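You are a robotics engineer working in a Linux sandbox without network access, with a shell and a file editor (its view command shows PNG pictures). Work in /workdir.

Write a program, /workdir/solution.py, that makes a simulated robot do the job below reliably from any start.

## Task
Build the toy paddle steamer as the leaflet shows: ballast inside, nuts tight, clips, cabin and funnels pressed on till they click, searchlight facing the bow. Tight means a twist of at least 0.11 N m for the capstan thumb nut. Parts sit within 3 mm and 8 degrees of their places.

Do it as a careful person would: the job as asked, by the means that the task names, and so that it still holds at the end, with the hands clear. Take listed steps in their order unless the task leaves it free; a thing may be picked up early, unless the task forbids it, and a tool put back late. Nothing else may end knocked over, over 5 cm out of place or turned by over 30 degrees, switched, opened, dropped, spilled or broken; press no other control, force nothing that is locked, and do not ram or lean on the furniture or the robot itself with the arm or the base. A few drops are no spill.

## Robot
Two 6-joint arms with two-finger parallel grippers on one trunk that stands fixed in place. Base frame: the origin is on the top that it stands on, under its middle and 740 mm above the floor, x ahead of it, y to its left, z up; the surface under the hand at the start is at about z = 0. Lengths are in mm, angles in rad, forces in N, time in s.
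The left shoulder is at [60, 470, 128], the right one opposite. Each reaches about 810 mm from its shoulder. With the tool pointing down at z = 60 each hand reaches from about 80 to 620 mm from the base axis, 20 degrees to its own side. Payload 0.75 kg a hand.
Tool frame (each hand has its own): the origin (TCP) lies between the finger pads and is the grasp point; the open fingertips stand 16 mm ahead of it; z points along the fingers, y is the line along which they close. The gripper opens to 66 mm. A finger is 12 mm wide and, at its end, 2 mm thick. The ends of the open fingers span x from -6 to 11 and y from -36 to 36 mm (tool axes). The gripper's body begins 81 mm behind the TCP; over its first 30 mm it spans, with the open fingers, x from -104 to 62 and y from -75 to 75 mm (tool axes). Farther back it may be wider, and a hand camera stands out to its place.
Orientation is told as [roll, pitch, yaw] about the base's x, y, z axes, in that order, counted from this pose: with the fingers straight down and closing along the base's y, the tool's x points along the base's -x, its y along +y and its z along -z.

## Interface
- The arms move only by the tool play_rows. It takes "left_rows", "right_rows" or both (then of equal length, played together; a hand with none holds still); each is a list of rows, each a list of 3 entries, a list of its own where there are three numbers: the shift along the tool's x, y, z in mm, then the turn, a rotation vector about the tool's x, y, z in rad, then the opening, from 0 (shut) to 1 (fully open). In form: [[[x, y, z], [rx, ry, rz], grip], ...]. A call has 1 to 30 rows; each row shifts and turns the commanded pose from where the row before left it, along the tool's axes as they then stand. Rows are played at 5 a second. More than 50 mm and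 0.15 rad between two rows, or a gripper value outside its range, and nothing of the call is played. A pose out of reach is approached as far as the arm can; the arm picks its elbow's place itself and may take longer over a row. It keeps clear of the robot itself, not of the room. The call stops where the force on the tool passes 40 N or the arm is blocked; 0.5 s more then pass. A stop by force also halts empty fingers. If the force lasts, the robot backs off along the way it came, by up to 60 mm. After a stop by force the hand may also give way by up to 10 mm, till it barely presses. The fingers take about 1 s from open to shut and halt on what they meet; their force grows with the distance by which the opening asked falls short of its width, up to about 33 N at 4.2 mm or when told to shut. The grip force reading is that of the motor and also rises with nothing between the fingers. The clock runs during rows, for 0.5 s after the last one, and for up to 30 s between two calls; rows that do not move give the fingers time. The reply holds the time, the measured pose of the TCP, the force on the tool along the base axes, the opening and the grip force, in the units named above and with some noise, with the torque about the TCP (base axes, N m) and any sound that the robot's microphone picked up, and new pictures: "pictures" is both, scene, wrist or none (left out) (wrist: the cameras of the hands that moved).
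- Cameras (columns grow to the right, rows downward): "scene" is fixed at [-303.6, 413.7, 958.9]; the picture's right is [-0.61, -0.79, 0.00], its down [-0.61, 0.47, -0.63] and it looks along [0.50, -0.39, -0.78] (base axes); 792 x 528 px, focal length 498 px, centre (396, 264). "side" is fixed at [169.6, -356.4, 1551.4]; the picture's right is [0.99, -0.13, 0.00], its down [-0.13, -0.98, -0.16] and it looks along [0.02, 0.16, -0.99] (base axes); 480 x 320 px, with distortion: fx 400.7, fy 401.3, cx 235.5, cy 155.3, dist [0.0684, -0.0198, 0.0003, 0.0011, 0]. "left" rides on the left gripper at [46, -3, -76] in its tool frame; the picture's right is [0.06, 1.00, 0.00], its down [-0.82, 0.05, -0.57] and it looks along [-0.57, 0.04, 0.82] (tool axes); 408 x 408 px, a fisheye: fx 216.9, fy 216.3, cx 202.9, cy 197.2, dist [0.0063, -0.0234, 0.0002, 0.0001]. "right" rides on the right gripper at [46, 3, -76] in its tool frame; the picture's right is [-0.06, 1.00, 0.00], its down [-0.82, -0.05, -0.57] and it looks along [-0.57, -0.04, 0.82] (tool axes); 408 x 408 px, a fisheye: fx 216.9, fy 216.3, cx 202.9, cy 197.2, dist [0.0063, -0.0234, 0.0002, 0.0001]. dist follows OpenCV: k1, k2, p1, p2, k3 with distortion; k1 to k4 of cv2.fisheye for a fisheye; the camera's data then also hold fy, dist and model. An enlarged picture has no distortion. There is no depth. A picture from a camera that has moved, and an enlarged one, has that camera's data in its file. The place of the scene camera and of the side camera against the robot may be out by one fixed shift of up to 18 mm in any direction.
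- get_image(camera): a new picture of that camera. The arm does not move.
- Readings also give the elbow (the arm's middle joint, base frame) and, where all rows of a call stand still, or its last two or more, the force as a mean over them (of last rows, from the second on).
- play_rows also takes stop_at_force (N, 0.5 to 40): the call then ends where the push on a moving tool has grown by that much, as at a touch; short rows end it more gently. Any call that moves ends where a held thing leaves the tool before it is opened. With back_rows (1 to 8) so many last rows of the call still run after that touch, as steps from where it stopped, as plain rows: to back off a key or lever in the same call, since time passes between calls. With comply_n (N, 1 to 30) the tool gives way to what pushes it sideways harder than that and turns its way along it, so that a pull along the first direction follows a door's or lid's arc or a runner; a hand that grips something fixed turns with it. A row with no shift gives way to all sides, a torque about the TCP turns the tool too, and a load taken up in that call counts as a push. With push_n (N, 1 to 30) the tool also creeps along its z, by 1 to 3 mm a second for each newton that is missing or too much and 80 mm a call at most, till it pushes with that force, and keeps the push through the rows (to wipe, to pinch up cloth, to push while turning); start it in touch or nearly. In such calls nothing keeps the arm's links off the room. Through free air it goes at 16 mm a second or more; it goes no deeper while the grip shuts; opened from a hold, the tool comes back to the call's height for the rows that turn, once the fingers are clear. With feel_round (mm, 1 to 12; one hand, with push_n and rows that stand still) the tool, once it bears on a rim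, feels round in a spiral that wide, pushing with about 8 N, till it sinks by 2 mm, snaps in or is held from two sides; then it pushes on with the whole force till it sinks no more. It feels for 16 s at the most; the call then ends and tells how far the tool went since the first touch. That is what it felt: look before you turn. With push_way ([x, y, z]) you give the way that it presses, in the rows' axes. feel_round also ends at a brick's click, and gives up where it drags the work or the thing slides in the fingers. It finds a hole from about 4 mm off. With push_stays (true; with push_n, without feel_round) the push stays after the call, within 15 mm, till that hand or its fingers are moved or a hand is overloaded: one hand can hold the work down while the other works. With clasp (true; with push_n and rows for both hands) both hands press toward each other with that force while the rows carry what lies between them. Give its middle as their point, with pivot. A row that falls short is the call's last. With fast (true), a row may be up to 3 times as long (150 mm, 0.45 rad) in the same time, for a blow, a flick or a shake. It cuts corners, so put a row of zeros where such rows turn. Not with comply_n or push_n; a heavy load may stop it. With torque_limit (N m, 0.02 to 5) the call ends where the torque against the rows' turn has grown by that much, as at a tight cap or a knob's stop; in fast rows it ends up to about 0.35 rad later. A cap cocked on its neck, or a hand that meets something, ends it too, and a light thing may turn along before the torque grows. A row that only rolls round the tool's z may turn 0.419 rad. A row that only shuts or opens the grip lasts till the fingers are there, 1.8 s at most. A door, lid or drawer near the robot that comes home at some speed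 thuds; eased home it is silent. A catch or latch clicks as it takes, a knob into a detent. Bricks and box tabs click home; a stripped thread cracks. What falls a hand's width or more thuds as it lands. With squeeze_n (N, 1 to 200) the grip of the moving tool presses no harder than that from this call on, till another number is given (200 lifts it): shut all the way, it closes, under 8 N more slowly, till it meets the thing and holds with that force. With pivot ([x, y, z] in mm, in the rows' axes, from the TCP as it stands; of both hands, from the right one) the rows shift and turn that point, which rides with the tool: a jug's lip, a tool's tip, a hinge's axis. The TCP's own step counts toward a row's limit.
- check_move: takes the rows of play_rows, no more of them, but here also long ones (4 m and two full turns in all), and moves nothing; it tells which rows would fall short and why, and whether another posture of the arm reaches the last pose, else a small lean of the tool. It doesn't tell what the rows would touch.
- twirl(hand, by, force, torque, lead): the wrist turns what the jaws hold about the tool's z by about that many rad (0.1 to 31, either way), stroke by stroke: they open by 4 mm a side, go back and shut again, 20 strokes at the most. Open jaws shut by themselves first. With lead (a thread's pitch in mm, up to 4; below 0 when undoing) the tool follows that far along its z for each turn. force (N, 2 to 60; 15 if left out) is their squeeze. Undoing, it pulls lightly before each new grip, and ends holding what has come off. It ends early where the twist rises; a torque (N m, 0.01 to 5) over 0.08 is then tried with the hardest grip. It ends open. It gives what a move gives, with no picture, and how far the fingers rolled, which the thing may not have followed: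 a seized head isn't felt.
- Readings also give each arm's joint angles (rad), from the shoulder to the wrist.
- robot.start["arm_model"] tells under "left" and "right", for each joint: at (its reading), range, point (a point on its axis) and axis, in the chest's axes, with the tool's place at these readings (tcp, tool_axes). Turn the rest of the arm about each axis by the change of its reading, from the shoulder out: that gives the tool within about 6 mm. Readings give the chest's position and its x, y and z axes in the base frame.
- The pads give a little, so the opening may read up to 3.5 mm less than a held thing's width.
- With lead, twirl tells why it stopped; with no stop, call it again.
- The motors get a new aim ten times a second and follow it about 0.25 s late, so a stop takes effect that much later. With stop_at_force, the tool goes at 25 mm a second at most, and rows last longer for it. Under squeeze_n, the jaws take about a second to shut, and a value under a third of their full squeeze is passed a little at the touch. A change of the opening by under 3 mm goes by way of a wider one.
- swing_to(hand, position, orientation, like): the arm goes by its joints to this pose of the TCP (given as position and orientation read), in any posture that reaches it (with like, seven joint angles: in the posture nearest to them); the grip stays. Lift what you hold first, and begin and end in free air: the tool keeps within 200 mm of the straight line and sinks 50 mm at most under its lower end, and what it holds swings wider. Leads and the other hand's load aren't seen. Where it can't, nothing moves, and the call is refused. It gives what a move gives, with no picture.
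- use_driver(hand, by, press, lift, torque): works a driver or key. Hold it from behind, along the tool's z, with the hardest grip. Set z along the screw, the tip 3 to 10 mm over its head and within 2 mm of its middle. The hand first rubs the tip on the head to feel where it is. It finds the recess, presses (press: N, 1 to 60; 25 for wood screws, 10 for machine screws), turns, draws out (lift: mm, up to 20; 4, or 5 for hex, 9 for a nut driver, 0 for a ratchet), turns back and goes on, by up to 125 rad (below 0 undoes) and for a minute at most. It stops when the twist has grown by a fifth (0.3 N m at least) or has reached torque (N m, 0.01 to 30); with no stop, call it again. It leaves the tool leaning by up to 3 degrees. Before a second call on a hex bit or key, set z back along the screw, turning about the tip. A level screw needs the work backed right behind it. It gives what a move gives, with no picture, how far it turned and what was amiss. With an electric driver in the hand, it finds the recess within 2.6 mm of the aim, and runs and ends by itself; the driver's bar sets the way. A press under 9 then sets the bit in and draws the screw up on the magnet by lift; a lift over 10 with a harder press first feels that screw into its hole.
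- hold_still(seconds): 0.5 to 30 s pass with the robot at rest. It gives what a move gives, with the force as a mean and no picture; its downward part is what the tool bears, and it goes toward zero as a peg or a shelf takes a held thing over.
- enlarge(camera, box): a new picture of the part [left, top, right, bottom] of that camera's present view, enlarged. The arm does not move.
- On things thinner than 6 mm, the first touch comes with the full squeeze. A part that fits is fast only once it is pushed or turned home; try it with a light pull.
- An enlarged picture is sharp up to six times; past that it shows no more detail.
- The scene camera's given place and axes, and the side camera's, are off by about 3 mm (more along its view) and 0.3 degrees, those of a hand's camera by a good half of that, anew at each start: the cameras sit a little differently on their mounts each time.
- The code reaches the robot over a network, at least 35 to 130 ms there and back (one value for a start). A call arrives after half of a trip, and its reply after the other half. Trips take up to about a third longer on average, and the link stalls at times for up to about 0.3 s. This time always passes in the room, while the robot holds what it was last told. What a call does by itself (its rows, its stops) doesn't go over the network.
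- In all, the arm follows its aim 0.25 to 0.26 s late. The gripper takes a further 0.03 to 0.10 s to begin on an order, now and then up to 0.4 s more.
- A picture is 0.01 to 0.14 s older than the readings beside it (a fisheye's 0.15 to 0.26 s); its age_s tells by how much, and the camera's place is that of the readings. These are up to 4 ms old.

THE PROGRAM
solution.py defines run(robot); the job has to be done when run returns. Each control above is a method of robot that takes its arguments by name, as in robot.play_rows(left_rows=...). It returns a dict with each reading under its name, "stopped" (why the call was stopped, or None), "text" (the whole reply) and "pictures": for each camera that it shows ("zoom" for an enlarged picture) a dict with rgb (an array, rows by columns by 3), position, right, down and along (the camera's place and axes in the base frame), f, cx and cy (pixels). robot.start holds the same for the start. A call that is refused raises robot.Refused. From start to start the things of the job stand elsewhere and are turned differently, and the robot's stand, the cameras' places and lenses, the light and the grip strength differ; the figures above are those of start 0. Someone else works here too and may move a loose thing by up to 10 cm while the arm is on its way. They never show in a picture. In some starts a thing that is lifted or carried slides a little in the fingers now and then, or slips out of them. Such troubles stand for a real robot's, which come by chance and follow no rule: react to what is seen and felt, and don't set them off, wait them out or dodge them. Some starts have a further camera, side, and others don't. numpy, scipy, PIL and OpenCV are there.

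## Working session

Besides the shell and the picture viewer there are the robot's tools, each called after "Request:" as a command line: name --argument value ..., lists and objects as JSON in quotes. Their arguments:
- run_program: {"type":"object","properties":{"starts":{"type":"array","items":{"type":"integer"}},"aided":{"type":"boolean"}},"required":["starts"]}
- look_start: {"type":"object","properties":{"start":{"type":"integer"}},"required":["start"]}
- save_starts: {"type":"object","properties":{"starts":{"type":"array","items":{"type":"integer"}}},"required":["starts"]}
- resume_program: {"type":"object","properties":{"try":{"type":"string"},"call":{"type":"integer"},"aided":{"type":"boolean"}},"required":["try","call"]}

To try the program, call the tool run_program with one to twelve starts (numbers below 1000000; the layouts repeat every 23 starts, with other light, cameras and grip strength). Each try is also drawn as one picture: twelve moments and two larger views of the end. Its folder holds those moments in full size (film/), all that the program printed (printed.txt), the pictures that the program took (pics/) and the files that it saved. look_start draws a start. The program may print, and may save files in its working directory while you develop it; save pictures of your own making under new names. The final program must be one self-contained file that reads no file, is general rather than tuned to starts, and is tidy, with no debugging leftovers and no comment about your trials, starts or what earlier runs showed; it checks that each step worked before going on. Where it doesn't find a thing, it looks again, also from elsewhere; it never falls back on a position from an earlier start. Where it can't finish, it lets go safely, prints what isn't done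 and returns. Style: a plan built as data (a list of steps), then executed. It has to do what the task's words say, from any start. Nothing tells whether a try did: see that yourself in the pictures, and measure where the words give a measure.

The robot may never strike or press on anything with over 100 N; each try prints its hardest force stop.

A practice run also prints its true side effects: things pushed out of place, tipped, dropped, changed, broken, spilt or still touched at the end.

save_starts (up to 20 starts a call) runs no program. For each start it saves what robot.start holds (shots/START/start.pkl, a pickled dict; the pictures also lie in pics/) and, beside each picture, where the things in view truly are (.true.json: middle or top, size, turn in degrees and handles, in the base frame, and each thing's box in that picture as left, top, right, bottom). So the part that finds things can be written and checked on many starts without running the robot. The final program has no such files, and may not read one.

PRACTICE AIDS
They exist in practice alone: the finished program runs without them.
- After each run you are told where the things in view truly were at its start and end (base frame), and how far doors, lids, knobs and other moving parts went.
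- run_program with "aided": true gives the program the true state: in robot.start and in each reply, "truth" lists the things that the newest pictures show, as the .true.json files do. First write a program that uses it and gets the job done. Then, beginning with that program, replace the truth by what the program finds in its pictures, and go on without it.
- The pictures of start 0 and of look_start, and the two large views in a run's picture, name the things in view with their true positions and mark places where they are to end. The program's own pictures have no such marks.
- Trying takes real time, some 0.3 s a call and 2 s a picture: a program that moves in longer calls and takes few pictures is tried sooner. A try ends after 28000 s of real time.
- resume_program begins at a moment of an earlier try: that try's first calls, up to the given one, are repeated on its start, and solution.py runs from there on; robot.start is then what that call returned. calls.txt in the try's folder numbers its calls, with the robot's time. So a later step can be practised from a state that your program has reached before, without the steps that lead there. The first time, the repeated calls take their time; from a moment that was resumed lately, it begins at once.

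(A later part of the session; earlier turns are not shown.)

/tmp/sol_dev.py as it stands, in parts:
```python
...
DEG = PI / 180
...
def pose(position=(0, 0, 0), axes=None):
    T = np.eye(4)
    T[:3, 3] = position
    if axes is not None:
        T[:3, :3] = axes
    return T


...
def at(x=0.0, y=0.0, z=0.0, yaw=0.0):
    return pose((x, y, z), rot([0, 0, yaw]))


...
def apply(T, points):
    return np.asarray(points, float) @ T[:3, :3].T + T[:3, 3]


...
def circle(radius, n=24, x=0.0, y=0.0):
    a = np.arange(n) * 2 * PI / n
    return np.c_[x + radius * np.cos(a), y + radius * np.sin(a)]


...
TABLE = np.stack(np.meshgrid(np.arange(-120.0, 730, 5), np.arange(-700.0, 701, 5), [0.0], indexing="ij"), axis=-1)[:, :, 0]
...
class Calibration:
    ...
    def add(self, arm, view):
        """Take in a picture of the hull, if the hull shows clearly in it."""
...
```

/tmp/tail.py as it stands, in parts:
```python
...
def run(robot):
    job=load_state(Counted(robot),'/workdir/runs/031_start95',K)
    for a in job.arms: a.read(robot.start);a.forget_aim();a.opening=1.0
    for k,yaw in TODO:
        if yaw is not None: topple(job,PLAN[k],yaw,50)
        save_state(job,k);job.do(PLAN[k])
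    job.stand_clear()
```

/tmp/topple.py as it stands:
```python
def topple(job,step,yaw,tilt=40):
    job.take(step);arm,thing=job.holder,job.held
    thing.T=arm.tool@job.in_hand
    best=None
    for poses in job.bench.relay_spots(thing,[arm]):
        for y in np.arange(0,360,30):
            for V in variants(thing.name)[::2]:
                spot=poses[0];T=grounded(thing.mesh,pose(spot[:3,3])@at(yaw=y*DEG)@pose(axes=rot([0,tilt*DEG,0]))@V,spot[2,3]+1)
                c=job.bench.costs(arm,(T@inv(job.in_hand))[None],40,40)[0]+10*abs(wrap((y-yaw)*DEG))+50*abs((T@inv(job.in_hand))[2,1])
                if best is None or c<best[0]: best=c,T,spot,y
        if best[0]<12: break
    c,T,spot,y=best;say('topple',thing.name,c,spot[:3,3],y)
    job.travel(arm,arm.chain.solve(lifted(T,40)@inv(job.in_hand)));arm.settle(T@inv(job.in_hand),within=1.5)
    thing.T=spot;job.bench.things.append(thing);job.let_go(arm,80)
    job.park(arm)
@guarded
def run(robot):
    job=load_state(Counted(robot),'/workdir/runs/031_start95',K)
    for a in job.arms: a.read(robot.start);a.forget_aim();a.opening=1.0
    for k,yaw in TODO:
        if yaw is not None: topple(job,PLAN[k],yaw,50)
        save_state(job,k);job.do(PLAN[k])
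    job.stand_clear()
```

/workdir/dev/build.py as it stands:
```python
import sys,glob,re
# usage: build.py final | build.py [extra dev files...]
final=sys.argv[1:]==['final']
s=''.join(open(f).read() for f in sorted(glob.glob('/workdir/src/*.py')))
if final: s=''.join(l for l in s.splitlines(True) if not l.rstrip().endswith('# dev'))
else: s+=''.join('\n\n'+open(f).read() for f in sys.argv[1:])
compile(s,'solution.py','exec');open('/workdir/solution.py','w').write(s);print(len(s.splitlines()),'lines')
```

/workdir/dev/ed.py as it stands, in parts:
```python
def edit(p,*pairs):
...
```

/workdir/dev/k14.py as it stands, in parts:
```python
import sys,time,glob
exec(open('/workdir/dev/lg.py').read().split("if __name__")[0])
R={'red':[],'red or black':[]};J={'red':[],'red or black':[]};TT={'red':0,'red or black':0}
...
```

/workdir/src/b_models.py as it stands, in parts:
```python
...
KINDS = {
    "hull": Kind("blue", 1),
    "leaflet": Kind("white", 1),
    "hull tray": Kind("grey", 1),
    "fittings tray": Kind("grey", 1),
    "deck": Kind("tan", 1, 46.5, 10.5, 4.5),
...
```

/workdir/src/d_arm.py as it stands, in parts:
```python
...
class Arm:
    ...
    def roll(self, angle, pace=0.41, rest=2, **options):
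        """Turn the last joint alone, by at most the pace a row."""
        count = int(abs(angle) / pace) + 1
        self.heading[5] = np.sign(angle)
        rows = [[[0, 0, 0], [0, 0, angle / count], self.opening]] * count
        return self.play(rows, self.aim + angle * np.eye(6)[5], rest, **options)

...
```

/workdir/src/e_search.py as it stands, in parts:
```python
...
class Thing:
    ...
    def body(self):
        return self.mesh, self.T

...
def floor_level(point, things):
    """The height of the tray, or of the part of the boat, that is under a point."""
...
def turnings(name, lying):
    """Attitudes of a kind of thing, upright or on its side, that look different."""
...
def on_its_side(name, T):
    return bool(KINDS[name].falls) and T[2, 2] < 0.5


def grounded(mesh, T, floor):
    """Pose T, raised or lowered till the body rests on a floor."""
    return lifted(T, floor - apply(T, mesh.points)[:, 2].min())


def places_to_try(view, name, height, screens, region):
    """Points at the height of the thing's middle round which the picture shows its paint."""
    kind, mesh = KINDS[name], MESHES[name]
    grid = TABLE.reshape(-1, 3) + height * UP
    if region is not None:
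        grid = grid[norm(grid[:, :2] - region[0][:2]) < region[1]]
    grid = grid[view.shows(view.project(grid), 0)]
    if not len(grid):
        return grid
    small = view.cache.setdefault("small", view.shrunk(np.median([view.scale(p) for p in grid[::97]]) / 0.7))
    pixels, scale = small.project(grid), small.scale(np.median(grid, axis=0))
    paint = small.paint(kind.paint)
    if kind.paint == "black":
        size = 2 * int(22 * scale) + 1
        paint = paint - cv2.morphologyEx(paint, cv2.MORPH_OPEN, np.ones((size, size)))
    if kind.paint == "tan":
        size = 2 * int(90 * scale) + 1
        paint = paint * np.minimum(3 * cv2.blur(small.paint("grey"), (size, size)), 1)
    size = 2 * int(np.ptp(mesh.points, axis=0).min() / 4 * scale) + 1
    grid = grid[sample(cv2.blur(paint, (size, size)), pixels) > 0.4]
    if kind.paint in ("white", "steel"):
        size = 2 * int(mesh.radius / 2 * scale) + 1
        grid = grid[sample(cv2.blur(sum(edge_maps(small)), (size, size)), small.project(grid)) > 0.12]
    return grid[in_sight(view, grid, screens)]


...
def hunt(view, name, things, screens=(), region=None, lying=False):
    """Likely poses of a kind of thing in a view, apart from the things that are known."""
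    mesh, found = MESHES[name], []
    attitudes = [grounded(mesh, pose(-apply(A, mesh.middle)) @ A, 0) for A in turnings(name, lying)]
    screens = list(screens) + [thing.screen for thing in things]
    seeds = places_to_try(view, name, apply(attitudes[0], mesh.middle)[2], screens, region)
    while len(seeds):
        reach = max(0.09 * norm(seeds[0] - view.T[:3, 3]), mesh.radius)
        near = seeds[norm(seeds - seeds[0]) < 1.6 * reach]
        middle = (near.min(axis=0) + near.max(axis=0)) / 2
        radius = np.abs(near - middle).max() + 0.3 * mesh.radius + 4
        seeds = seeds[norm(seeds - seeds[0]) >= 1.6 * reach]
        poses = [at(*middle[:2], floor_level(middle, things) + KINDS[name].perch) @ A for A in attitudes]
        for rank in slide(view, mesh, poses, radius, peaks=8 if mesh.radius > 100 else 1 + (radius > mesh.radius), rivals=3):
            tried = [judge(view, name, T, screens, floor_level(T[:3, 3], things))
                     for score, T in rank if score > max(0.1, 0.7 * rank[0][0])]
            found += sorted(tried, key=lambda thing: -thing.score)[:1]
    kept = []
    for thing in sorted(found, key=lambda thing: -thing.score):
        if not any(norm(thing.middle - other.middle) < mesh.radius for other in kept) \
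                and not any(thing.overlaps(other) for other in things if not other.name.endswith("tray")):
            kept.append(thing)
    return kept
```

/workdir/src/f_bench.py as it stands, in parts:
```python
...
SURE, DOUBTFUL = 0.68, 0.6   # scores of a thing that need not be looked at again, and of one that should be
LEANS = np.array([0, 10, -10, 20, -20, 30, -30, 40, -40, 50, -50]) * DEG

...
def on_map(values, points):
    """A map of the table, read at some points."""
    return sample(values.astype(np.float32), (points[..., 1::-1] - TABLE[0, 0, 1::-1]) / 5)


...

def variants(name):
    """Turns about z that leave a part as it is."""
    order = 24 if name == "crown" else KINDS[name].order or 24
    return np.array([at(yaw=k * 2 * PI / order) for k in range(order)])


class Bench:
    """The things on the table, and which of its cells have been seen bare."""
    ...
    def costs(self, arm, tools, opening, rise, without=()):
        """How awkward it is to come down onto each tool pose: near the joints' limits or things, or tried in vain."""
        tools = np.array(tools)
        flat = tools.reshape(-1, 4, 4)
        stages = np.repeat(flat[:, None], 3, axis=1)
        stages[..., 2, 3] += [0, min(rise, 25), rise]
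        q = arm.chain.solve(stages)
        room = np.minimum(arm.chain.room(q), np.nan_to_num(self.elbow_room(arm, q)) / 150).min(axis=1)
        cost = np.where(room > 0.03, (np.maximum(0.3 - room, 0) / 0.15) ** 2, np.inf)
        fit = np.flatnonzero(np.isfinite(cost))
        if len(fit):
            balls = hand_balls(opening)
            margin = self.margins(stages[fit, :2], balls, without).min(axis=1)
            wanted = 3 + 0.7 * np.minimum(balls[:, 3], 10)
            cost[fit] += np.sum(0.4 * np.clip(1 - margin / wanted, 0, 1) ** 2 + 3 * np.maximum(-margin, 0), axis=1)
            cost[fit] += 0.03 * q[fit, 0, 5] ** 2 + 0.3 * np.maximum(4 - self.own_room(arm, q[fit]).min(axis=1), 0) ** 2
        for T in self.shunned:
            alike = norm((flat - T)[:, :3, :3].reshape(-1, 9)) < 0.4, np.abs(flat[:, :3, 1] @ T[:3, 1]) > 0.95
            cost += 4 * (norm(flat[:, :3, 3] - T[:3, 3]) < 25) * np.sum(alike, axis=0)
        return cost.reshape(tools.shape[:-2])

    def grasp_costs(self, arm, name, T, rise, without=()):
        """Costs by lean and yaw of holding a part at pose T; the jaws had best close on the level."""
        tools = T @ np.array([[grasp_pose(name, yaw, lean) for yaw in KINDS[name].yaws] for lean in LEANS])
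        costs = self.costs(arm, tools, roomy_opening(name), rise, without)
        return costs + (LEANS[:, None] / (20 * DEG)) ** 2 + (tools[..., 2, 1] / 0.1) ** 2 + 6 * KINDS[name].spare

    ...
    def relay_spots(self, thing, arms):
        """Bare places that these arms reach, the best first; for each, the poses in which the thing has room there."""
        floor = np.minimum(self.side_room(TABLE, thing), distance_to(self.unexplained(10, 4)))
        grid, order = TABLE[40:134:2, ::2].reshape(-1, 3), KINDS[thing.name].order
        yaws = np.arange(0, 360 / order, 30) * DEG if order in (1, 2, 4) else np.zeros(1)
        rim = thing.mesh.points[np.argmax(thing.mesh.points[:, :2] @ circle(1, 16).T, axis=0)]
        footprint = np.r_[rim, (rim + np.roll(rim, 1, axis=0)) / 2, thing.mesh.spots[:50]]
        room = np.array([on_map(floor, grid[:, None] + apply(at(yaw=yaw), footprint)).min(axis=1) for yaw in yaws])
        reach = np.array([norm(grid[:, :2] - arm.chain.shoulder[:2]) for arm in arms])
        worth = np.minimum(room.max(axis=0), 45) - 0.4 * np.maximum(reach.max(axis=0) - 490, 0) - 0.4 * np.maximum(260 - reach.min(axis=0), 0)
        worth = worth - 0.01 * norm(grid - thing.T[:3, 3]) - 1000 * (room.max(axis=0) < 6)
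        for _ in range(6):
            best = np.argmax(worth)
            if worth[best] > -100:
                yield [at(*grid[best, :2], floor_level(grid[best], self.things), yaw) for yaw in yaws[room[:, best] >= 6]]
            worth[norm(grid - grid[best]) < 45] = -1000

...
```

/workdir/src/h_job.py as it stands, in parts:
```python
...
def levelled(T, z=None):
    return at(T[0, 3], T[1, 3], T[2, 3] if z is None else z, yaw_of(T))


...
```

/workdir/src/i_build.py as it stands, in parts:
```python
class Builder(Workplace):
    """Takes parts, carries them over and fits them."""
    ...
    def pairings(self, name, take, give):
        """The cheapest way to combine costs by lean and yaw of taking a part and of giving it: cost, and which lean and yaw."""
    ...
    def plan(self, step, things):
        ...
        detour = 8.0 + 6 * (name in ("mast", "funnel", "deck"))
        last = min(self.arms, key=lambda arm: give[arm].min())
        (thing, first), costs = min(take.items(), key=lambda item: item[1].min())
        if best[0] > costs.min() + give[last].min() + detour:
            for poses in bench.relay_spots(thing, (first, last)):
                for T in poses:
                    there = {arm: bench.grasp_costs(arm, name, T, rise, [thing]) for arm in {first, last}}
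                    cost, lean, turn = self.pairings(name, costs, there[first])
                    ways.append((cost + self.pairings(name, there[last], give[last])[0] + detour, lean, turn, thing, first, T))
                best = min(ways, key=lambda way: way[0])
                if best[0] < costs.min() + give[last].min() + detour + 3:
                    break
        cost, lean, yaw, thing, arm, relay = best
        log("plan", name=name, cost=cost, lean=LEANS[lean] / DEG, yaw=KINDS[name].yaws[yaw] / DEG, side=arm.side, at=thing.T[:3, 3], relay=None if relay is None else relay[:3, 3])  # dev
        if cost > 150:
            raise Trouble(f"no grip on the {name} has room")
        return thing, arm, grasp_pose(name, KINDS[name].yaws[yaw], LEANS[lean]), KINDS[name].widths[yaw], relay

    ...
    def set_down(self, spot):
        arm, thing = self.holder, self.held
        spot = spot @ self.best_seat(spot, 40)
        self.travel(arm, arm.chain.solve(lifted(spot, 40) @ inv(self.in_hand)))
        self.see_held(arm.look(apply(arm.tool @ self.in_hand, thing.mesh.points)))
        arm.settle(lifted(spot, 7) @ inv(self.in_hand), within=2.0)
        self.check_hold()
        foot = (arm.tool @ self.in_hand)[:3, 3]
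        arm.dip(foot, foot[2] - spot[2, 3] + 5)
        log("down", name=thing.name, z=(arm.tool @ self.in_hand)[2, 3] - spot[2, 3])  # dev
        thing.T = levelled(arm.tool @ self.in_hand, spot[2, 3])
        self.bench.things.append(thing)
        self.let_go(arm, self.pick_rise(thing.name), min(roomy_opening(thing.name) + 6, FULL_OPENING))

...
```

```bash
cd /workdir && grep -v " stroke \| boat \| nut name\| mouth \| trim " runs/039_start95/log.txt | cut -c1-180 | head -70
```

```text
#0 t0 c976 plan name=mast cost=0.02 lean=0.0 yaw=0.0 side=right at=[392.71,-409.99,3.73] relay=None
#1 t1480 c979 locate name=mast score=0.89 moved=[-3.25,0.84,0.46,0.0,-0.0,0.0]
#2 t1486 c983 close name=mast score=0.92 moved=[0.8,0.02,-0.06,0.0,-0.0,-0.04]
#3 t1494 c988 grip name=mast width=10.6 miss=[-0.25,-0.08,-0.06,-0.0,0.0,0.01] shift=[0.4,-0.21,0.1,0.0,-0.0,-0.01]
topple mast 5.6069350977885035 [ 420. -350.    4.] 330
== step 16 mast call 995 t 1511 cpu 1
#4 t1511 c995 plan name=mast cost=0.01 lean=0.0 yaw=15.0 side=right at=[420.0,-350.0,4.0] relay=None
#5 t1514 c997 locate name=mast score=0.41 moved=[11.3,-8.3,0.28,0.1,-0.04,0.0]
#6 t1514 c997 trouble what=Missing('the mast is not where it was')
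#7 t1516 c999 inspect side=right point=[420.0,-350.0,0.0]
#8 t1522 c1015 inspect side=right point=[420.0,-350.0,0.0]
#9 t1522 c1015 plan name=mast cost=27.49 lean=-50.0 yaw=0.0 side=right at=[417.58,-349.75,8.09] relay=[440.0,-250.0,4.0]
#10 t1527 c1017 locate name=mast score=0.83 moved=[-0.81,1.91,1.56,0.0,0.0,-0.0]
#11 t1532 c1020 close name=mast score=0.8 moved=[1.04,-0.4,1.75,-0.01,-0.01,-0.0]
#12 t1535 c1022 grip name=mast width=10.6 miss=[-0.42,0.65,-0.33,0.01,0.0,0.0] shift=[-0.41,-0.99,0.08,-0.0,0.0,0.0]
#13 t1542 c1025 held name=mast support=[0.98,0.98] seen=276 moved=[0.86,0.01,0.68,-0.0,-0.0,0.0]
#14 t1546 c1027 down name=mast z=0.27
#15 t1551 c1030 plan name=mast cost=0.01 lean=0.0 yaw=45.0 side=right at=[440.36,-252.27,4.0] relay=None
#16 t1556 c1032 locate name=mast score=0.81 moved=[-2.42,1.76,0.17,-0.0,-0.0,0.0]
#17 t1564 c1037 close name=mast score=0.91 moved=[0.74,0.33,0.61,0.0,-0.0,-0.1]
#18 t1571 c1041 grip name=mast width=10.4 miss=[-0.49,-1.02,-0.11,0.0,-0.0,-0.01] shift=[-0.8,-0.48,-0.41,-0.0,0.01,0.0]
#20 t1576 c1045 held name=mast support=[0.97,0.97] seen=256 moved=[0.54,-0.11,-0.05,-0.0,-0.0,0.0]
#22 t1579 c1048 held name=mast support=[0.97,0.97] seen=257 moved=[0.35,-0.35,-0.3,-0.0,0.0,0.0]
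#25 t1584 c1052 held name=mast support=[0.97,0.97] seen=243 moved=[-1.08,-0.72,0.27,0.02,-0.03,0.0]
#26 t1584 c1052 dip name=mast miss=[-0.2,-0.82,-10.73,-0.96,-0.56,-0.03] slid=1.32
#27 t1587 c1054 press newtons=2 left=0.65 force=[1.37,2.56,4.92] heard=
#29 t1593 c1060 seat name=mast support=1.01 paint=0.97 across=0.8 along=0.84 turn=[0.59,-0.09,-1.25]
#30 t1593 c1060 plan name=searchlight cost=3.86 lean=20.0 yaw=270.0 side=right at=[78.45,-302.98,-1.81] relay=None
#31 t1598 c1062 locate name=searchlight score=0.97 moved=[1.67,-0.5,0.67,0.01,0.01,-0.0]
#32 t1603 c1066 close name=searchlight score=1.0 moved=[-0.3,0.11,0.74,-0.0,0.0,-0.0]
#33 t1606 c1068 grip name=searchlight width=20.5 miss=[0.19,-0.37,0.53,0.0,0.0,0.0] shift=[0.0,-0.06,-0.32,0.0,-0.01,-0.0]
topple searchlight 81.05644998402329 [  80. -200.    0.] 90
== step 17 searchlight call 1075 t 1629 cpu 6
#34 t1629 c1075 plan name=searchlight cost=2.16 lean=-20.0 yaw=180.0 side=right at=[80.0,-200.0,0.0] relay=None
#35 t1635 c1077 locate name=searchlight score=0.88 moved=[1.74,-9.31,-1.21,-0.01,-0.01,1.49]
#36 t1635 c1077 plan name=searchlight cost=2.2 lean=20.0 yaw=0.0 side=right at=[81.74,-209.31,-1.21] relay=None
#37 t1640 c1079 locate name=searchlight score=0.97 moved=[0.74,-0.99,0.89,0.01,0.01,-0.01]
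#38 t1645 c1083 close name=searchlight score=1.0 moved=[-0.13,0.28,0.68,0.01,0.0,0.01]
#39 t1648 c1085 grip name=searchlight width=19.9 miss=[0.07,0.05,-0.82,0.0,-0.0,-0.0] shift=[-0.31,-0.11,-0.2,-0.0,0.0,0.0]
#41 t1657 c1090 held name=searchlight support=[0.99,0.99] seen=201 moved=[-0.57,0.68,-0.34,-0.01,-0.03,0.01]
#43 t1660 c1093 held name=searchlight support=[1.0,1.0] seen=201 moved=[-0.34,0.37,-0.31,-0.01,-0.01,0.0]
#46 t1674 c1103 held name=searchlight support=[0.99,0.99] seen=203 moved=[0.23,-0.02,0.06,-0.01,0.0,-0.0]
#47 t1674 c1103 dip name=searchlight miss=[0.57,-0.1,-8.14,-1.02,-0.05,0.41] slid=0.24
#49 t1680 c1109 seat name=searchlight support=1.0 paint=0.91 across=0.65 along=-0.25 turn=[-1.36,-1.48,-0.35]
== step 18 basket call 1109 t 1680 cpu 8
#50 t1680 c1109 plan name=basket cost=0.79 lean=0.0 yaw=120.0 side=right at=[137.28,-249.94,-4.2] relay=None
#51 t1689 c1112 locate name=basket score=0.86 moved=[-0.66,1.5,3.52,0.07,0.04,0.0]
#52 t1696 c1117 close name=basket score=0.9 moved=[-0.4,0.11,0.27,0.0,0.0,-0.05]
#53 t1702 c1121 grip name=basket width=23.4 miss=[-0.28,-0.08,-0.17,-0.0,0.0,-0.0] shift=[-0.59,0.81,0.62,0.0,0.0,0.0]
#55 t1708 c1125 held name=basket support=[0.92,0.92] seen=246 moved=[-1.17,-0.54,0.38,-0.0,-0.01,-0.0]
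#57 t1713 c1129 held name=basket support=[0.91,0.91] seen=244 moved=[-0.49,0.15,0.15,-0.0,-0.0,-0.01]
#60 t1722 c1135 held name=basket support=[0.92,0.92] seen=229 moved=[0.15,-0.05,0.09,-0.0,0.01,-0.01]
#61 t1722 c1135 dip name=basket miss=[0.13,-1.17,-9.72,-1.85,0.98,0.52] slid=0.18
#62 t1727 c1137 press newtons=2 left=-0.43 force=[-2.04,-0.64,2.19] heard=
#64 t1732 c1143 seat name=basket support=0.96 paint=0.83 across=0.6 along=-0.39 turn=[1.91,-1.01,0.78]
== step 19 pennant call 1143 t 1732 cpu 10
#65 t1732 c1143 plan name=pennant cost=1.18 lean=0.0 yaw=180.0 side=right at=[491.87,-404.52,3.93] relay=None
#66 t1739 c1145 locate name=pennant score=0.94 moved=[-2.28,6.07,3.47,0.03,0.01,0.07]
#67 t1743 c1148 close name=pennant score=0.95 moved=[-0.13,-0.08,0.47,-0.0,0.0,-0.0]
#68 t1747 c1151 grip name=pennant width=11.2 miss=[-0.29,0.71,0.78,-0.0,-0.0,0.0] shift=[1.1,0.87,0.01,0.0,-0.01,0.0]
#70 t1755 c1155 held name=pennant support=[0.98,0.98] seen=198 moved=[-0.46,-0.8,-0.22,-0.01,0.01,0.22]
#72 t1759 c1158 held name=pennant support=[0.98,0.98] seen=199 moved=[0.48,0.02,0.07,-0.0,0.0,-0.0]
#75 t1766 c1164 held name=pennant support=[0.98,0.98] seen=197 moved=[-0.24,0.07,0.08,-0.0,0.01,0.0]
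#76 t1766 c1164 dip name=pennant miss=[0.07,-1.28,-12.69,-2.16,1.27,-0.28] slid=0.26
#77 t1770 c1166 press newtons=2 left=0.66 force=[-0.8,-1.1,0.01] heard=
#79 t1776 c1172 seat name=pennant support=1.0 paint=0.89 across=0.86 along=-2.28 turn=[-0.56,0.19,-0.33]
```

```bash
cd /workdir && sed -i 's/topple(job,PLAN\[k\],yaw,50)/topple(job,PLAN[k],yaw,TILT)/' /tmp/topple.py && (echo "K,TODO,TILT=10,[(10,200),(11,70)],50"; cat /tmp/topple.py) > /tmp/tail.py; python3 dev/build.py dev/logs.py /tmp/tail.py
```

```text
2662 lines
```

Request:
resume_program --try "031_start95" --call 701

```text
start 95: the program ran to its end; ended at 1196 s after 89 calls; force stops 0; side effects: none; picture: runs/040_start95/film.png
truly, at the start (base frame, mm): toy boat hull middle [340.0, 12.0, 29.0], turned -90.0 degrees; ballast weight middle [461.0, 160.0, 8.0], turned 114.0 degrees; paddle wheel middle [303.0, 464.0, 33.0], turned -28.0 degrees; boat deck middle [424.0, 384.0, 15.0], turned -87.0 degrees; life ring middle [250.0, -217.0, 15.0], turned -90.0 degrees; life ring middle [250.0, -281.0, 15.0], turned -90.0 degrees; wheelhouse middle [434.0, -392.0, 18.0], turned 75.0 degrees; wheelhouse roof middle [659.0, -301.0, 11.0], turned -70.0 degrees; searchlight middle [76.0, -301.0, 16.0], turned -171.0 degrees; funnel crown middle [172.0, 28.0, 7.0], turned -159.0 degrees; funnel crown middle [186.0, -331.0, 7.0], turned 48.0 degrees; mast middle [390.0, -409.0, 56.0], turned -90.0 degrees; lookout basket middle [134.0, -247.0, 7.0], turned -45.0 degrees; pennant middle [493.0, -414.0, 13.0], turned 115.0 degrees; bearing clip middle [328.0, 219.0, 8.0], turned 179.0 degrees; bearing clip middle [217.0, 418.0, 12.0], turned -141.0 degrees
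truly, at the end (base frame, mm): toy boat hull middle [338.0, 23.0, 29.0], turned -86.0 degrees; ballast weight middle [339.0, 8.0, 16.0], turned 94.0 degrees; paddle wheel middle [328.0, 157.0, 36.0], turned -86.0 degrees; boat deck middle [341.0, -16.0, 51.0], turned -86.0 degrees; life ring middle [298.0, 90.0, 48.0], turned 115.0 degrees; life ring middle [367.0, 95.0, 48.0], turned 94.0 degrees; wheelhouse middle [434.0, -392.0, 18.0], turned 75.0 degrees; wheelhouse roof middle [659.0, -301.0, 11.0], turned -70.0 degrees; searchlight middle [76.0, -301.0, 16.0], turned -171.0 degrees; funnel crown middle [172.0, 28.0, 7.0], turned -159.0 degrees; funnel crown middle [186.0, -331.0, 7.0], turned 48.0 degrees; mast middle [390.0, -409.0, 56.0], turned -90.0 degrees; lookout basket middle [134.0, -247.0, 7.0], turned -45.0 degrees; pennant middle [493.0, -414.0, 13.0], turned 115.0 degrees; bearing clip middle [376.0, 161.0, 40.0], turned -85.0 degrees; bearing clip middle [282.0, 154.0, 40.0], turned -85.0 degrees
FAILED Missing('the funnel is not where it was') (1834, 'locate')
cpu 7 mem 198
```

```bash
cd /workdir && grep -v " stroke \| boat \| nut name\| mouth \| trim \| held \| ease " runs/040_start95/log.txt | cut -c1-170 | head -70
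```

```text
#0 t0 c701 plan name=funnel cost=0.51 lean=-10.0 yaw=45.0 side=right at=[395.49,-218.62,0.76] relay=None
#1 t1068 c703 locate name=funnel score=0.88 moved=[-4.87,1.38,2.86,0.01,0.0,0.0]
#2 t1072 c706 close name=funnel score=0.89 moved=[0.54,-0.2,0.46,-0.0,0.0,-0.02]
#3 t1076 c709 grip name=funnel width=16.3 miss=[-0.73,-0.0,-0.41,0.0,0.0,0.0] shift=[0.02,0.21,0.12,0.0,0.0,0.0]
topple funnel 11.455401844279978 [ 240. -120.    0.] 210
== step 10 port funnel call 718 t 1101 cpu 2
#4 t1101 c718 plan name=funnel cost=0.5 lean=-10.0 yaw=60.0 side=right at=[240.0,-120.0,0.0] relay=None
#5 t1106 c721 locate name=funnel score=0.4 moved=[-16.59,-12.43,0.54,0.06,0.04,-0.0]
#6 t1106 c721 trouble what=Missing('the funnel is not where it was')
#7 t1109 c723 inspect side=right point=[240.0,-120.0,0.0]
#8 t1112 c737 plan name=funnel cost=0.51 lean=-10.0 yaw=30.0 side=right at=[394.24,-282.37,2.63] relay=None
#9 t1119 c740 locate name=funnel score=0.91 moved=[-4.03,1.2,0.78,0.01,0.01,0.0]
#10 t1123 c743 close name=funnel score=0.86 moved=[0.21,0.46,0.56,0.0,-0.0,0.04]
#11 t1126 c745 grip name=funnel width=16.7 miss=[-0.08,-0.25,-0.62,-0.0,-0.0,0.0] shift=[-0.2,-0.09,-0.4,-0.0,0.0,0.0]
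#19 t1150 c763 dip name=funnel miss=[-0.29,0.13,-9.4,-0.88,0.56,0.07] slid=0.52
   TEXT heard: snap play_rows 764
#22 t1154 c765 press newtons=8 left=0.96 force=[-2.9,-3.58,4.05] heard=snap
   TEXT heard: pop play_rows 766
#24 t1161 c771 seat name=funnel support=0.94 paint=0.77 across=0.35 along=-0.79 turn=[0.27,-0.42,1.93]
   TEXT heard: snap play_rows 783
#26 t1184 c784 again name=cabin newtons=9 cost=0.01 miss=[0.56,1.36,1.37] force=[-1.95,4.12,5.91] sprung=0
#27 t1188 c787 plan name=funnel cost=0.04 lean=0.0 yaw=75.0 side=right at=[301.78,-202.62,1.51] relay=None
#28 t1196 c790 locate name=funnel score=0.3 moved=[12.98,-17.05,1.27,0.0,-0.03,-0.0]
Traceback (most recent call last):
  File "solution.py", line 2630, in run
    try: f(robot)
         ~^^^^^^^
  File "solution.py", line 2660, in run
    if yaw is not None: topple(job,PLAN[k],yaw,TILT)
                        ~~~~~~^^^^^^^^^^^^^^^^^^^^^^
  File "solution.py", line 2641, in topple
    job.take(step);arm,thing=job.holder,job.held
    ~~~~~~~~^^^^^^
  File "solution.py", line 2049, in take
    self.locate(arm, thing)
    ~~~~~~~~~~~^^^^^^^^^^^^
  File "solution.py", line 1834, in locate
    raise Missing(thing)
<run_path>.Missing: the funnel is not where it was
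```

```bash
cd /workdir && tar czf bak/src_040.tgz src dev && (echo "K,TODO,TILT=10,[(10,200),(11,None)],50"; cat /tmp/topple.py) > /tmp/tail.py; python3 dev/build.py dev/logs.py /tmp/tail.py
```

```text
2662 lines
```

Request:
resume_program --try "031_start95" --call 701

```text
start 95: the program ran to its end; ended at 1226 s after 121 calls; force stops 0; side effects: none; picture: runs/041_start95/film.png
truly, at the start (base frame, mm): toy boat hull middle [340.0, 12.0, 29.0], turned -90.0 degrees; ballast weight middle [461.0, 160.0, 8.0], turned 114.0 degrees; paddle wheel middle [303.0, 464.0, 33.0], turned -28.0 degrees; boat deck middle [424.0, 384.0, 15.0], turned -87.0 degrees; life ring middle [250.0, -217.0, 15.0], turned -90.0 degrees; life ring middle [250.0, -281.0, 15.0], turned -90.0 degrees; wheelhouse middle [434.0, -392.0, 18.0], turned 75.0 degrees; wheelhouse roof middle [659.0, -301.0, 11.0], turned -70.0 degrees; searchlight middle [76.0, -301.0, 16.0], turned -171.0 degrees; funnel crown middle [172.0, 28.0, 7.0], turned -159.0 degrees; funnel crown middle [186.0, -331.0, 7.0], turned 48.0 degrees; mast middle [390.0, -409.0, 56.0], turned -90.0 degrees; lookout basket middle [134.0, -247.0, 7.0], turned -45.0 degrees; pennant middle [493.0, -414.0, 13.0], turned 115.0 degrees; bearing clip middle [328.0, 219.0, 8.0], turned 179.0 degrees; bearing clip middle [217.0, 418.0, 12.0], turned -141.0 degrees
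truly, at the end (base frame, mm): toy boat hull middle [338.0, 23.0, 29.0], turned -86.0 degrees; paddle wheel middle [328.0, 157.0, 36.0], turned -86.0 degrees; boat deck middle [341.0, -16.0, 51.0], turned -86.0 degrees; life ring middle [298.0, 90.0, 48.0], turned 115.0 degrees; life ring middle [367.0, 96.0, 48.0], turned 94.0 degrees; wheelhouse middle [434.0, -392.0, 18.0], turned 75.0 degrees; wheelhouse roof middle [659.0, -301.0, 11.0], turned -70.0 degrees; searchlight middle [76.0, -301.0, 16.0], turned -171.0 degrees; funnel crown middle [172.0, 28.0, 7.0], turned -159.0 degrees; funnel crown middle [186.0, -331.0, 7.0], turned 48.0 degrees; mast middle [390.0, -409.0, 56.0], turned -90.0 degrees; lookout basket middle [134.0, -247.0, 7.0], turned -45.0 degrees; pennant middle [493.0, -414.0, 13.0], turned 115.0 degrees; bearing clip middle [376.0, 161.0, 40.0], turned -85.0 degrees; bearing clip middle [282.0, 154.0, 40.0], turned -85.0 degrees; capstan thumb nut middle [345.0, -75.0, 57.0], turned -25.0 degrees
FAILED Trouble('the starboard funnel cannot be brought to its place (no grip on the funnel has room)') (2529, 'do')
cpu 36 mem 200
```

```bash
cd /workdir; sed -n '/== step 11/,$p' runs/041_start95/log.txt | grep -v " stroke \| boat \| nut name\| mouth \| trim \| held \| ease " | cut -c1-170 | head -50
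```

```text
== step 11 starboard funnel call 766 t 1157 cpu 9
#25 t1157 c766 plan name=funnel cost=0.05 lean=0.0 yaw=60.0 side=right at=[301.63,-202.69,1.6] relay=None
#26 t1161 c768 locate name=funnel score=0.19 moved=[9.89,-17.15,1.36,-0.01,-0.02,-0.0]
#27 t1161 c768 trouble what=Missing('the funnel is not where it was')
#28 t1163 c770 inspect side=right point=[301.87,-203.11,0.0]
#29 t1172 c786 inspect side=right point=[301.87,-203.11,0.0]
#30 t1189 c803 inspect side=right point=[210.84,-139.33,0.0]
#31 t1189 c803 plan name=funnel cost=28.93 lean=-50.0 yaw=0.0 side=right at=[244.3,-121.53,6.53] relay=[230.0,-20.0,0.0]
#32 t1198 c805 locate name=funnel score=0.89 moved=[2.08,1.02,1.56,0.0,-0.0,-0.0]
#33 t1203 c809 close name=funnel score=0.04 moved=[1.99,-2.64,1.32,0.0,-0.0,-0.12]
#34 t1206 c810 trouble what=Missing('the funnel is not where it was')
#35 t1209 c812 inspect side=right point=[214.79,-140.71,0.0]
#36 t1209 c812 plan name=funnel cost=0.05 lean=0.0 yaw=75.0 side=right at=[248.4,-210.79,1.04] relay=None
#37 t1215 c814 locate name=funnel score=0.68 moved=[-1.32,-11.47,1.96,0.11,-0.02,0.0]
#38 t1215 c814 plan name=funnel cost=0.03 lean=0.0 yaw=60.0 side=right at=[247.07,-222.26,3.0] relay=None
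#39 t1217 c816 locate name=funnel score=0.56 moved=[-4.01,-5.2,-2.07,-0.0,-0.01,-0.0]
#40 t1222 c819 close name=funnel score=0.3 moved=[-0.97,-3.06,2.44,-0.01,-0.01,0.01]
#41 t1224 c820 trouble what=Missing('the funnel is not where it was')
#42 t1226 c822 inspect side=right point=[242.49,-227.94,0.0]
#43 t1226 c822 plan name=funnel cost=565.2 lean=-50.0 yaw=315.0 side=right at=[144.04,-107.14,7.24] relay=[130.0,-60.0,0.0]
#44 t1226 c822 trouble what=Trouble('no grip on the funnel has room')
#45 t1226 c822 plan name=funnel cost=565.2 lean=-50.0 yaw=315.0 side=right at=[144.04,-107.14,7.24] relay=[130.0,-60.0,0.0]
#46 t1226 c822 trouble what=Trouble('no grip on the funnel has room')
#47 t1226 c822 plan name=funnel cost=565.2 lean=-50.0 yaw=315.0 side=right at=[144.04,-107.14,7.24] relay=[130.0,-60.0,0.0]
#48 t1226 c822 trouble what=Trouble('no grip on the funnel has room')
#49 t1226 c822 plan name=funnel cost=565.2 lean=-50.0 yaw=315.0 side=right at=[144.04,-107.14,7.24] relay=[130.0,-60.0,0.0]
#50 t1226 c822 trouble what=Trouble('no grip on the funnel has room')
#51 t1226 c822 plan name=funnel cost=565.2 lean=-50.0 yaw=315.0 side=right at=[144.04,-107.14,7.24] relay=[130.0,-60.0,0.0]
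#52 t1226 c822 trouble what=Trouble('no grip on the funnel has room')
#53 t1226 c822 plan name=funnel cost=565.2 lean=-50.0 yaw=315.0 side=right at=[144.04,-107.14,7.24] relay=[130.0,-60.0,0.0]
#54 t1226 c822 trouble what=Trouble('no grip on the funnel has room')
#55 t1226 c822 plan name=funnel cost=565.2 lean=-50.0 yaw=315.0 side=right at=[144.04,-107.14,7.24] relay=[130.0,-60.0,0.0]
Traceback (most recent call last):
  File "solution.py", line 2630, in run
    try: f(robot)
         ~^^^^^^^
  File "solution.py", line 2661, in run
    save_state(job,k);job.do(PLAN[k])
                      ~~~~~~^^^^^^^^^
  File "solution.py", line 2529, in do
    raise Trouble(f"the {step.label} cannot be brought to its place ({trouble})")
<run_path>.Trouble: the starboard funnel cannot be brought to its place (no grip on the funnel has room)
```

```bash
cd /workdir && python3 dev/lg.py 041_start95 7 26 30 32 33 35 39 42 w=1600
```

```text
(no output)
```

View /workdir/pics/m.png

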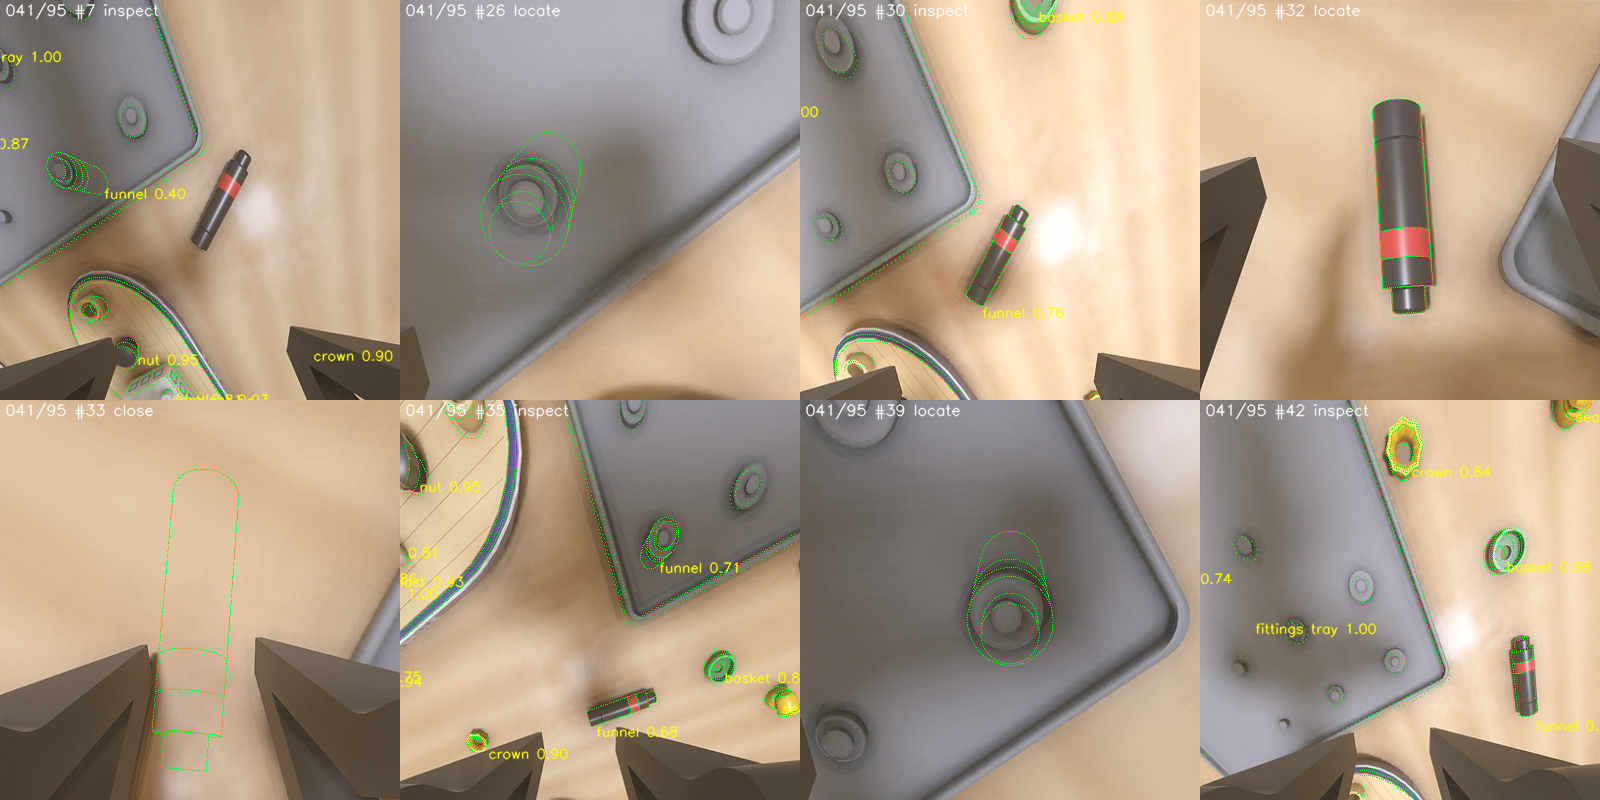

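```bash
cd /workdir && python3 - <<'E'
import sys
sys.path.insert(0,'/workdir/dev'); from ed import edit
edit('src/f_bench.py',
('''40, -40, 50, -50]) * DEG''','''40, -40, 50, -50, 80, -80]) * DEG'''),
('''        """Costs by lean and yaw of holding a part at pose T; the jaws had best close on the level."""''','''        """Costs by lean and yaw of holding a part at pose T."""'''),
(''' + (tools[..., 2, 1] / 0.1) ** 2 + 6 *''',''' + 6 *'''),
('''near the joints' limits or things, or tried in vain."""''','''near the joints' limits or things, jaws aslant, or tried in vain."""'''),
('''(np.maximum(0.3 - room, 0) / 0.15) ** 2, np.inf)''','''(np.maximum(0.3 - room, 0) / 0.15) ** 2 + (flat[:, 2, 1] / 0.1) ** 2, np.inf)'''),
('''        grid, order = TABLE[40:134:2, ::2].reshape(-1, 3), KINDS[thing.name].order
        yaws = np.arange(0, 360 / order, 30) * DEG if order in (1, 2, 4) else np.zeros(1)
        rim = thing.mesh.points[np.argmax(thing.mesh.points[:, :2] @ circle(1, 16).T, axis=0)]
        footprint = np.r_[rim, (rim + np.roll(rim, 1, axis=0)) / 2, thing.mesh.spots[:50]]
        room = np.array([on_map(floor, grid[:, None] + apply(at(yaw=yaw), footprint)).min(axis=1) for yaw in yaws])
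''','''        grid, order, mesh = TABLE[40:134:2, ::2].reshape(-1, 3), KINDS[thing.name].order, thing.mesh
        stances = [at(yaw=yaw * DEG) for yaw in (np.arange(0, 360 / order, 30) if order in (1, 2, 4) else [0])]
        if on_its_side(thing.name, thing.T):
            stances += [centred(mesh, A) for A in turnings(thing.name, lying=True)[::6]]
        room = np.array([on_map(floor, grid[:, None] + footprint(mesh, T)).min(axis=1) for T in stances])
'''),
('''                yield [at(*grid[best, :2], floor_level(grid[best], self.things), yaw) for yaw in yaws[room[:, best] >= 6]]''',
'''                yield at(*grid[best, :2], floor_level(grid[best], self.things)) @ np.array(stances)[room[:, best] >= 6]'''),
('''def variants(name):''','''def footprint(mesh, T):
    """Points round and on a posed body."""
    points = apply(T, mesh.points)
    rim = points[np.argmax(points[:, :2] @ circle(1, 16).T, axis=0)]
    return np.r_[rim, (rim + np.roll(rim, 1, axis=0)) / 2, apply(T, mesh.spots[:50])]


def variants(name):'''))
edit('src/e_search.py',
('''def places_to_try(''','''def centred(mesh, attitude):
    """The pose in which a body rests on the table with its middle over the origin."""
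    return grounded(mesh, attitude @ pose(-mesh.middle), 0)


def places_to_try('''),
('''[grounded(mesh, pose(-apply(A, mesh.middle)) @ A, 0) for A in''','''[centred(mesh, A) for A in'''))
edit('src/i_build.py',
('''                    ways.append((cost + self.pairings(name, there[last], give[last])[0] + detour, lean, turn, thing, first, T))
''','''                    onward = (there[last][np.abs(LEANS) < 1].min() + 40 if on_its_side(name, T)
                              else self.pairings(name, there[last], give[last])[0])
                    ways.append((cost + onward + detour, lean, turn, thing, first, T))
'''),
('''        thing.T = levelled(arm.tool @ self.in_hand, spot[2, 3])
''','''        thing.T = spot
'''))
E
python3 dev/build.py dev/logs.py /tmp/tail.py
```

```text
2676 lines
```

Request:
resume_program --try "031_start95" --call 701

```text
start 95: the program ran to its end; ended at 1280 s after 160 calls; force stops 0; side effects: none; picture: runs/042_start95/film.png
truly, at the start (base frame, mm): toy boat hull middle [340.0, 12.0, 29.0], turned -90.0 degrees; ballast weight middle [461.0, 160.0, 8.0], turned 114.0 degrees; paddle wheel middle [303.0, 464.0, 33.0], turned -28.0 degrees; boat deck middle [424.0, 384.0, 15.0], turned -87.0 degrees; life ring middle [250.0, -217.0, 15.0], turned -90.0 degrees; life ring middle [250.0, -281.0, 15.0], turned -90.0 degrees; wheelhouse middle [434.0, -392.0, 18.0], turned 75.0 degrees; wheelhouse roof middle [659.0, -301.0, 11.0], turned -70.0 degrees; searchlight middle [76.0, -301.0, 16.0], turned -171.0 degrees; funnel crown middle [172.0, 28.0, 7.0], turned -159.0 degrees; funnel crown middle [186.0, -331.0, 7.0], turned 48.0 degrees; mast middle [390.0, -409.0, 56.0], turned -90.0 degrees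; lookout basket middle [134.0, -247.0, 7.0], turned -45.0 degrees; pennant middle [493.0, -414.0, 13.0], turned 115.0 degrees; bearing clip middle [328.0, 219.0, 8.0], turned 179.0 degrees; bearing clip middle [217.0, 418.0, 12.0], turned -141.0 degrees
truly, at the end (base frame, mm): toy boat hull middle [338.0, 23.0, 29.0], turned -86.0 degrees; paddle wheel middle [328.0, 157.0, 36.0], turned -86.0 degrees; boat deck middle [340.0, -16.0, 51.0], turned -86.0 degrees; life ring middle [298.0, 90.0, 48.0], turned 115.0 degrees; life ring middle [367.0, 95.0, 48.0], turned 94.0 degrees; wheelhouse middle [434.0, -392.0, 18.0], turned 75.0 degrees; wheelhouse roof middle [659.0, -301.0, 11.0], turned -70.0 degrees; searchlight middle [76.0, -301.0, 16.0], turned -171.0 degrees; funnel crown middle [172.0, 28.0, 7.0], turned -159.0 degrees; funnel crown middle [186.0, -331.0, 7.0], turned 48.0 degrees; mast middle [390.0, -409.0, 56.0], turned -90.0 degrees; lookout basket middle [134.0, -247.0, 7.0], turned -45.0 degrees; pennant middle [493.0, -414.0, 13.0], turned 115.0 degrees; bearing clip middle [376.0, 161.0, 40.0], turned -85.0 degrees; bearing clip middle [282.0, 155.0, 40.0], turned -85.0 degrees; capstan thumb nut middle [344.0, -75.0, 57.0], turned -26.0 degrees
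cpu 22 mem 201
```

```bash
cd /workdir; sed -n '/== step 11/,$p' runs/042_start95/log.txt | grep -v " stroke \| boat \| nut name\| mouth \| trim \| ease " | cut -c1-170 | head -50
```

```text
== step 11 starboard funnel call 776 t 1168 cpu 6
#26 t1168 c776 plan name=funnel cost=0.11 lean=0.0 yaw=345.0 side=right at=[245.2,-208.74,0.9] relay=None
#27 t1172 c778 locate name=funnel score=0.3 moved=[-9.67,-2.75,0.01,0.03,0.09,-0.0]
#28 t1172 c778 trouble what=Missing('the funnel is not where it was')
#29 t1174 c780 inspect side=right point=[241.39,-207.05,0.0]
#30 t1182 c796 inspect side=right point=[241.39,-207.05,0.0]
#31 t1198 c813 inspect side=right point=[140.73,-106.55,0.0]
#32 t1198 c813 plan name=funnel cost=27.01 lean=40.0 yaw=180.0 side=right at=[173.08,-88.76,6.58] relay=[140.0,-130.0,0.0]
#33 t1207 c815 locate name=funnel score=0.85 moved=[3.51,1.08,0.48,-0.0,0.01,-0.0]
#34 t1211 c818 close name=funnel score=0.74 moved=[-1.12,-0.95,1.66,-0.01,0.01,-0.0]
#35 t1217 c822 grip name=funnel width=16.7 miss=[1.16,0.08,0.83,-0.0,-0.0,-0.0] shift=[-2.55,2.76,-0.36,0.0,0.01,0.01]
#36 t1225 c825 held name=funnel support=[0.93,0.93] seen=275 moved=[-0.07,-0.61,-1.07,0.0,0.01,-0.01]
#37 t1229 c827 down name=funnel z=2.21
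#38 t1233 c830 plan name=funnel cost=0.03 lean=0.0 yaw=195.0 side=right at=[140.0,-130.0,0.0] relay=None
#39 t1236 c832 locate name=funnel score=0.78 moved=[-0.27,-3.72,-0.19,0.0,-0.0,0.0]
#40 t1240 c835 close name=funnel score=0.7 moved=[-0.07,0.35,-0.3,-0.0,-0.0,0.06]
#41 t1248 c840 grip name=funnel width=16.7 miss=[0.34,-0.17,1.17,0.0,0.0,-0.01] shift=[-0.5,0.66,0.38,0.0,-0.0,-0.0]
#43 t1254 c844 held name=funnel support=[0.88,0.88] seen=234 moved=[-1.09,0.54,-0.7,-0.01,0.0,-0.01]
#45 t1257 c847 held name=funnel support=[0.87,0.87] seen=239 moved=[0.33,-0.36,0.15,0.0,-0.0,-0.01]
#48 t1261 c850 held name=funnel support=[0.88,0.88] seen=235 moved=[-0.22,0.25,-0.11,-0.0,-0.0,-0.0]
#49 t1261 c850 dip name=funnel miss=[-0.1,-0.53,-10.38,-1.51,0.5,0.61] slid=0.36
   TEXT heard: snap play_rows 851
#52 t1265 c852 press newtons=8 left=0.45 force=[-5.9,-10.13,-3.17] heard=snap
#54 t1271 c858 seat name=funnel support=0.95 paint=0.74 across=0.76 along=-2.24 turn=[-0.01,-2.08,-2.44]
```

```bash
cd /workdir && (echo "K,TODO,TILT=16,[(16,150),(17,90)],80"; cat <<'E'
_gc=Bench.grasp_costs;DONE=set()
def _patched(self,arm,name,T,rise,without=()):
    c=_gc(self,arm,name,T,rise,without)
    if name not in DONE and on_its_side(name,T) and any(T is t.T for t in self.things): c[np.abs(LEANS)<1]+=100
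    return c
Bench.grasp_costs=_patched
_sd=Builder.set_down
def _set(self,spot):
    DONE.add(self.held.name);_sd(self,spot)
Builder.set_down=_set
E
sed 's/job.take(step);arm/job.bench.shunned=[];job.take(step);arm/' /tmp/topple.py) > /tmp/tail.py; python3 dev/build.py dev/logs.py /tmp/tail.py
```

```text
2686 lines
```

Request:
resume_program --try "031_start95" --call 976

```text
start 95: the program ran to its end; ended at 1500 s after 12 calls; force stops 1, the hardest at 40 N; side effects: boat mast is still touched; picture: runs/043_start95/film.png
truly, at the start (base frame, mm): toy boat hull middle [340.0, 12.0, 29.0], turned -90.0 degrees; ballast weight middle [461.0, 160.0, 8.0], turned 114.0 degrees; paddle wheel middle [303.0, 464.0, 33.0], turned -28.0 degrees; boat deck middle [424.0, 384.0, 15.0], turned -87.0 degrees; life ring middle [250.0, -217.0, 15.0], turned -90.0 degrees; life ring middle [250.0, -281.0, 15.0], turned -90.0 degrees; wheelhouse middle [434.0, -392.0, 18.0], turned 75.0 degrees; wheelhouse roof middle [659.0, -301.0, 11.0], turned -70.0 degrees; searchlight middle [76.0, -301.0, 16.0], turned -171.0 degrees; funnel crown middle [172.0, 28.0, 7.0], turned -159.0 degrees; funnel crown middle [186.0, -331.0, 7.0], turned 48.0 degrees; mast middle [390.0, -409.0, 56.0], turned -90.0 degrees; lookout basket middle [134.0, -247.0, 7.0], turned -45.0 degrees; pennant middle [493.0, -414.0, 13.0], turned 115.0 degrees; bearing clip middle [328.0, 219.0, 8.0], turned 179.0 degrees; bearing clip middle [217.0, 418.0, 12.0], turned -141.0 degrees
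truly, at the end (base frame, mm): toy boat hull middle [339.0, 22.0, 29.0], turned -88.0 degrees; paddle wheel middle [333.0, 157.0, 36.0], turned -88.0 degrees; boat deck middle [340.0, -17.0, 51.0], turned -87.0 degrees; life ring middle [301.0, 90.0, 48.0], turned 114.0 degrees; life ring middle [370.0, 94.0, 48.0], turned 92.0 degrees; wheelhouse middle [338.0, 40.0, 92.0], turned 2.0 degrees; wheelhouse roof middle [337.0, 40.0, 111.0], turned 92.0 degrees; searchlight middle [76.0, -301.0, 16.0], turned -171.0 degrees; funnel crown middle [358.0, -23.0, 151.0], turned 39.0 degrees; funnel crown middle [324.0, -25.0, 151.0], turned -170.0 degrees; mast middle [447.0, -398.0, 43.0], turned 31.0 degrees; lookout basket middle [134.0, -247.0, 7.0], turned -45.0 degrees; pennant middle [492.0, -415.0, 13.0], turned 115.0 degrees; bearing clip middle [380.0, 159.0, 40.0], turned -86.0 degrees; bearing clip middle [286.0, 155.0, 40.0], turned -87.0 degrees; capstan thumb nut middle [343.0, -76.0, 57.0], turned -27.0 degrees
FAILED Trouble('the arm was stopped on its way') (1035, 'settle')
cpu 2 mem 154
```

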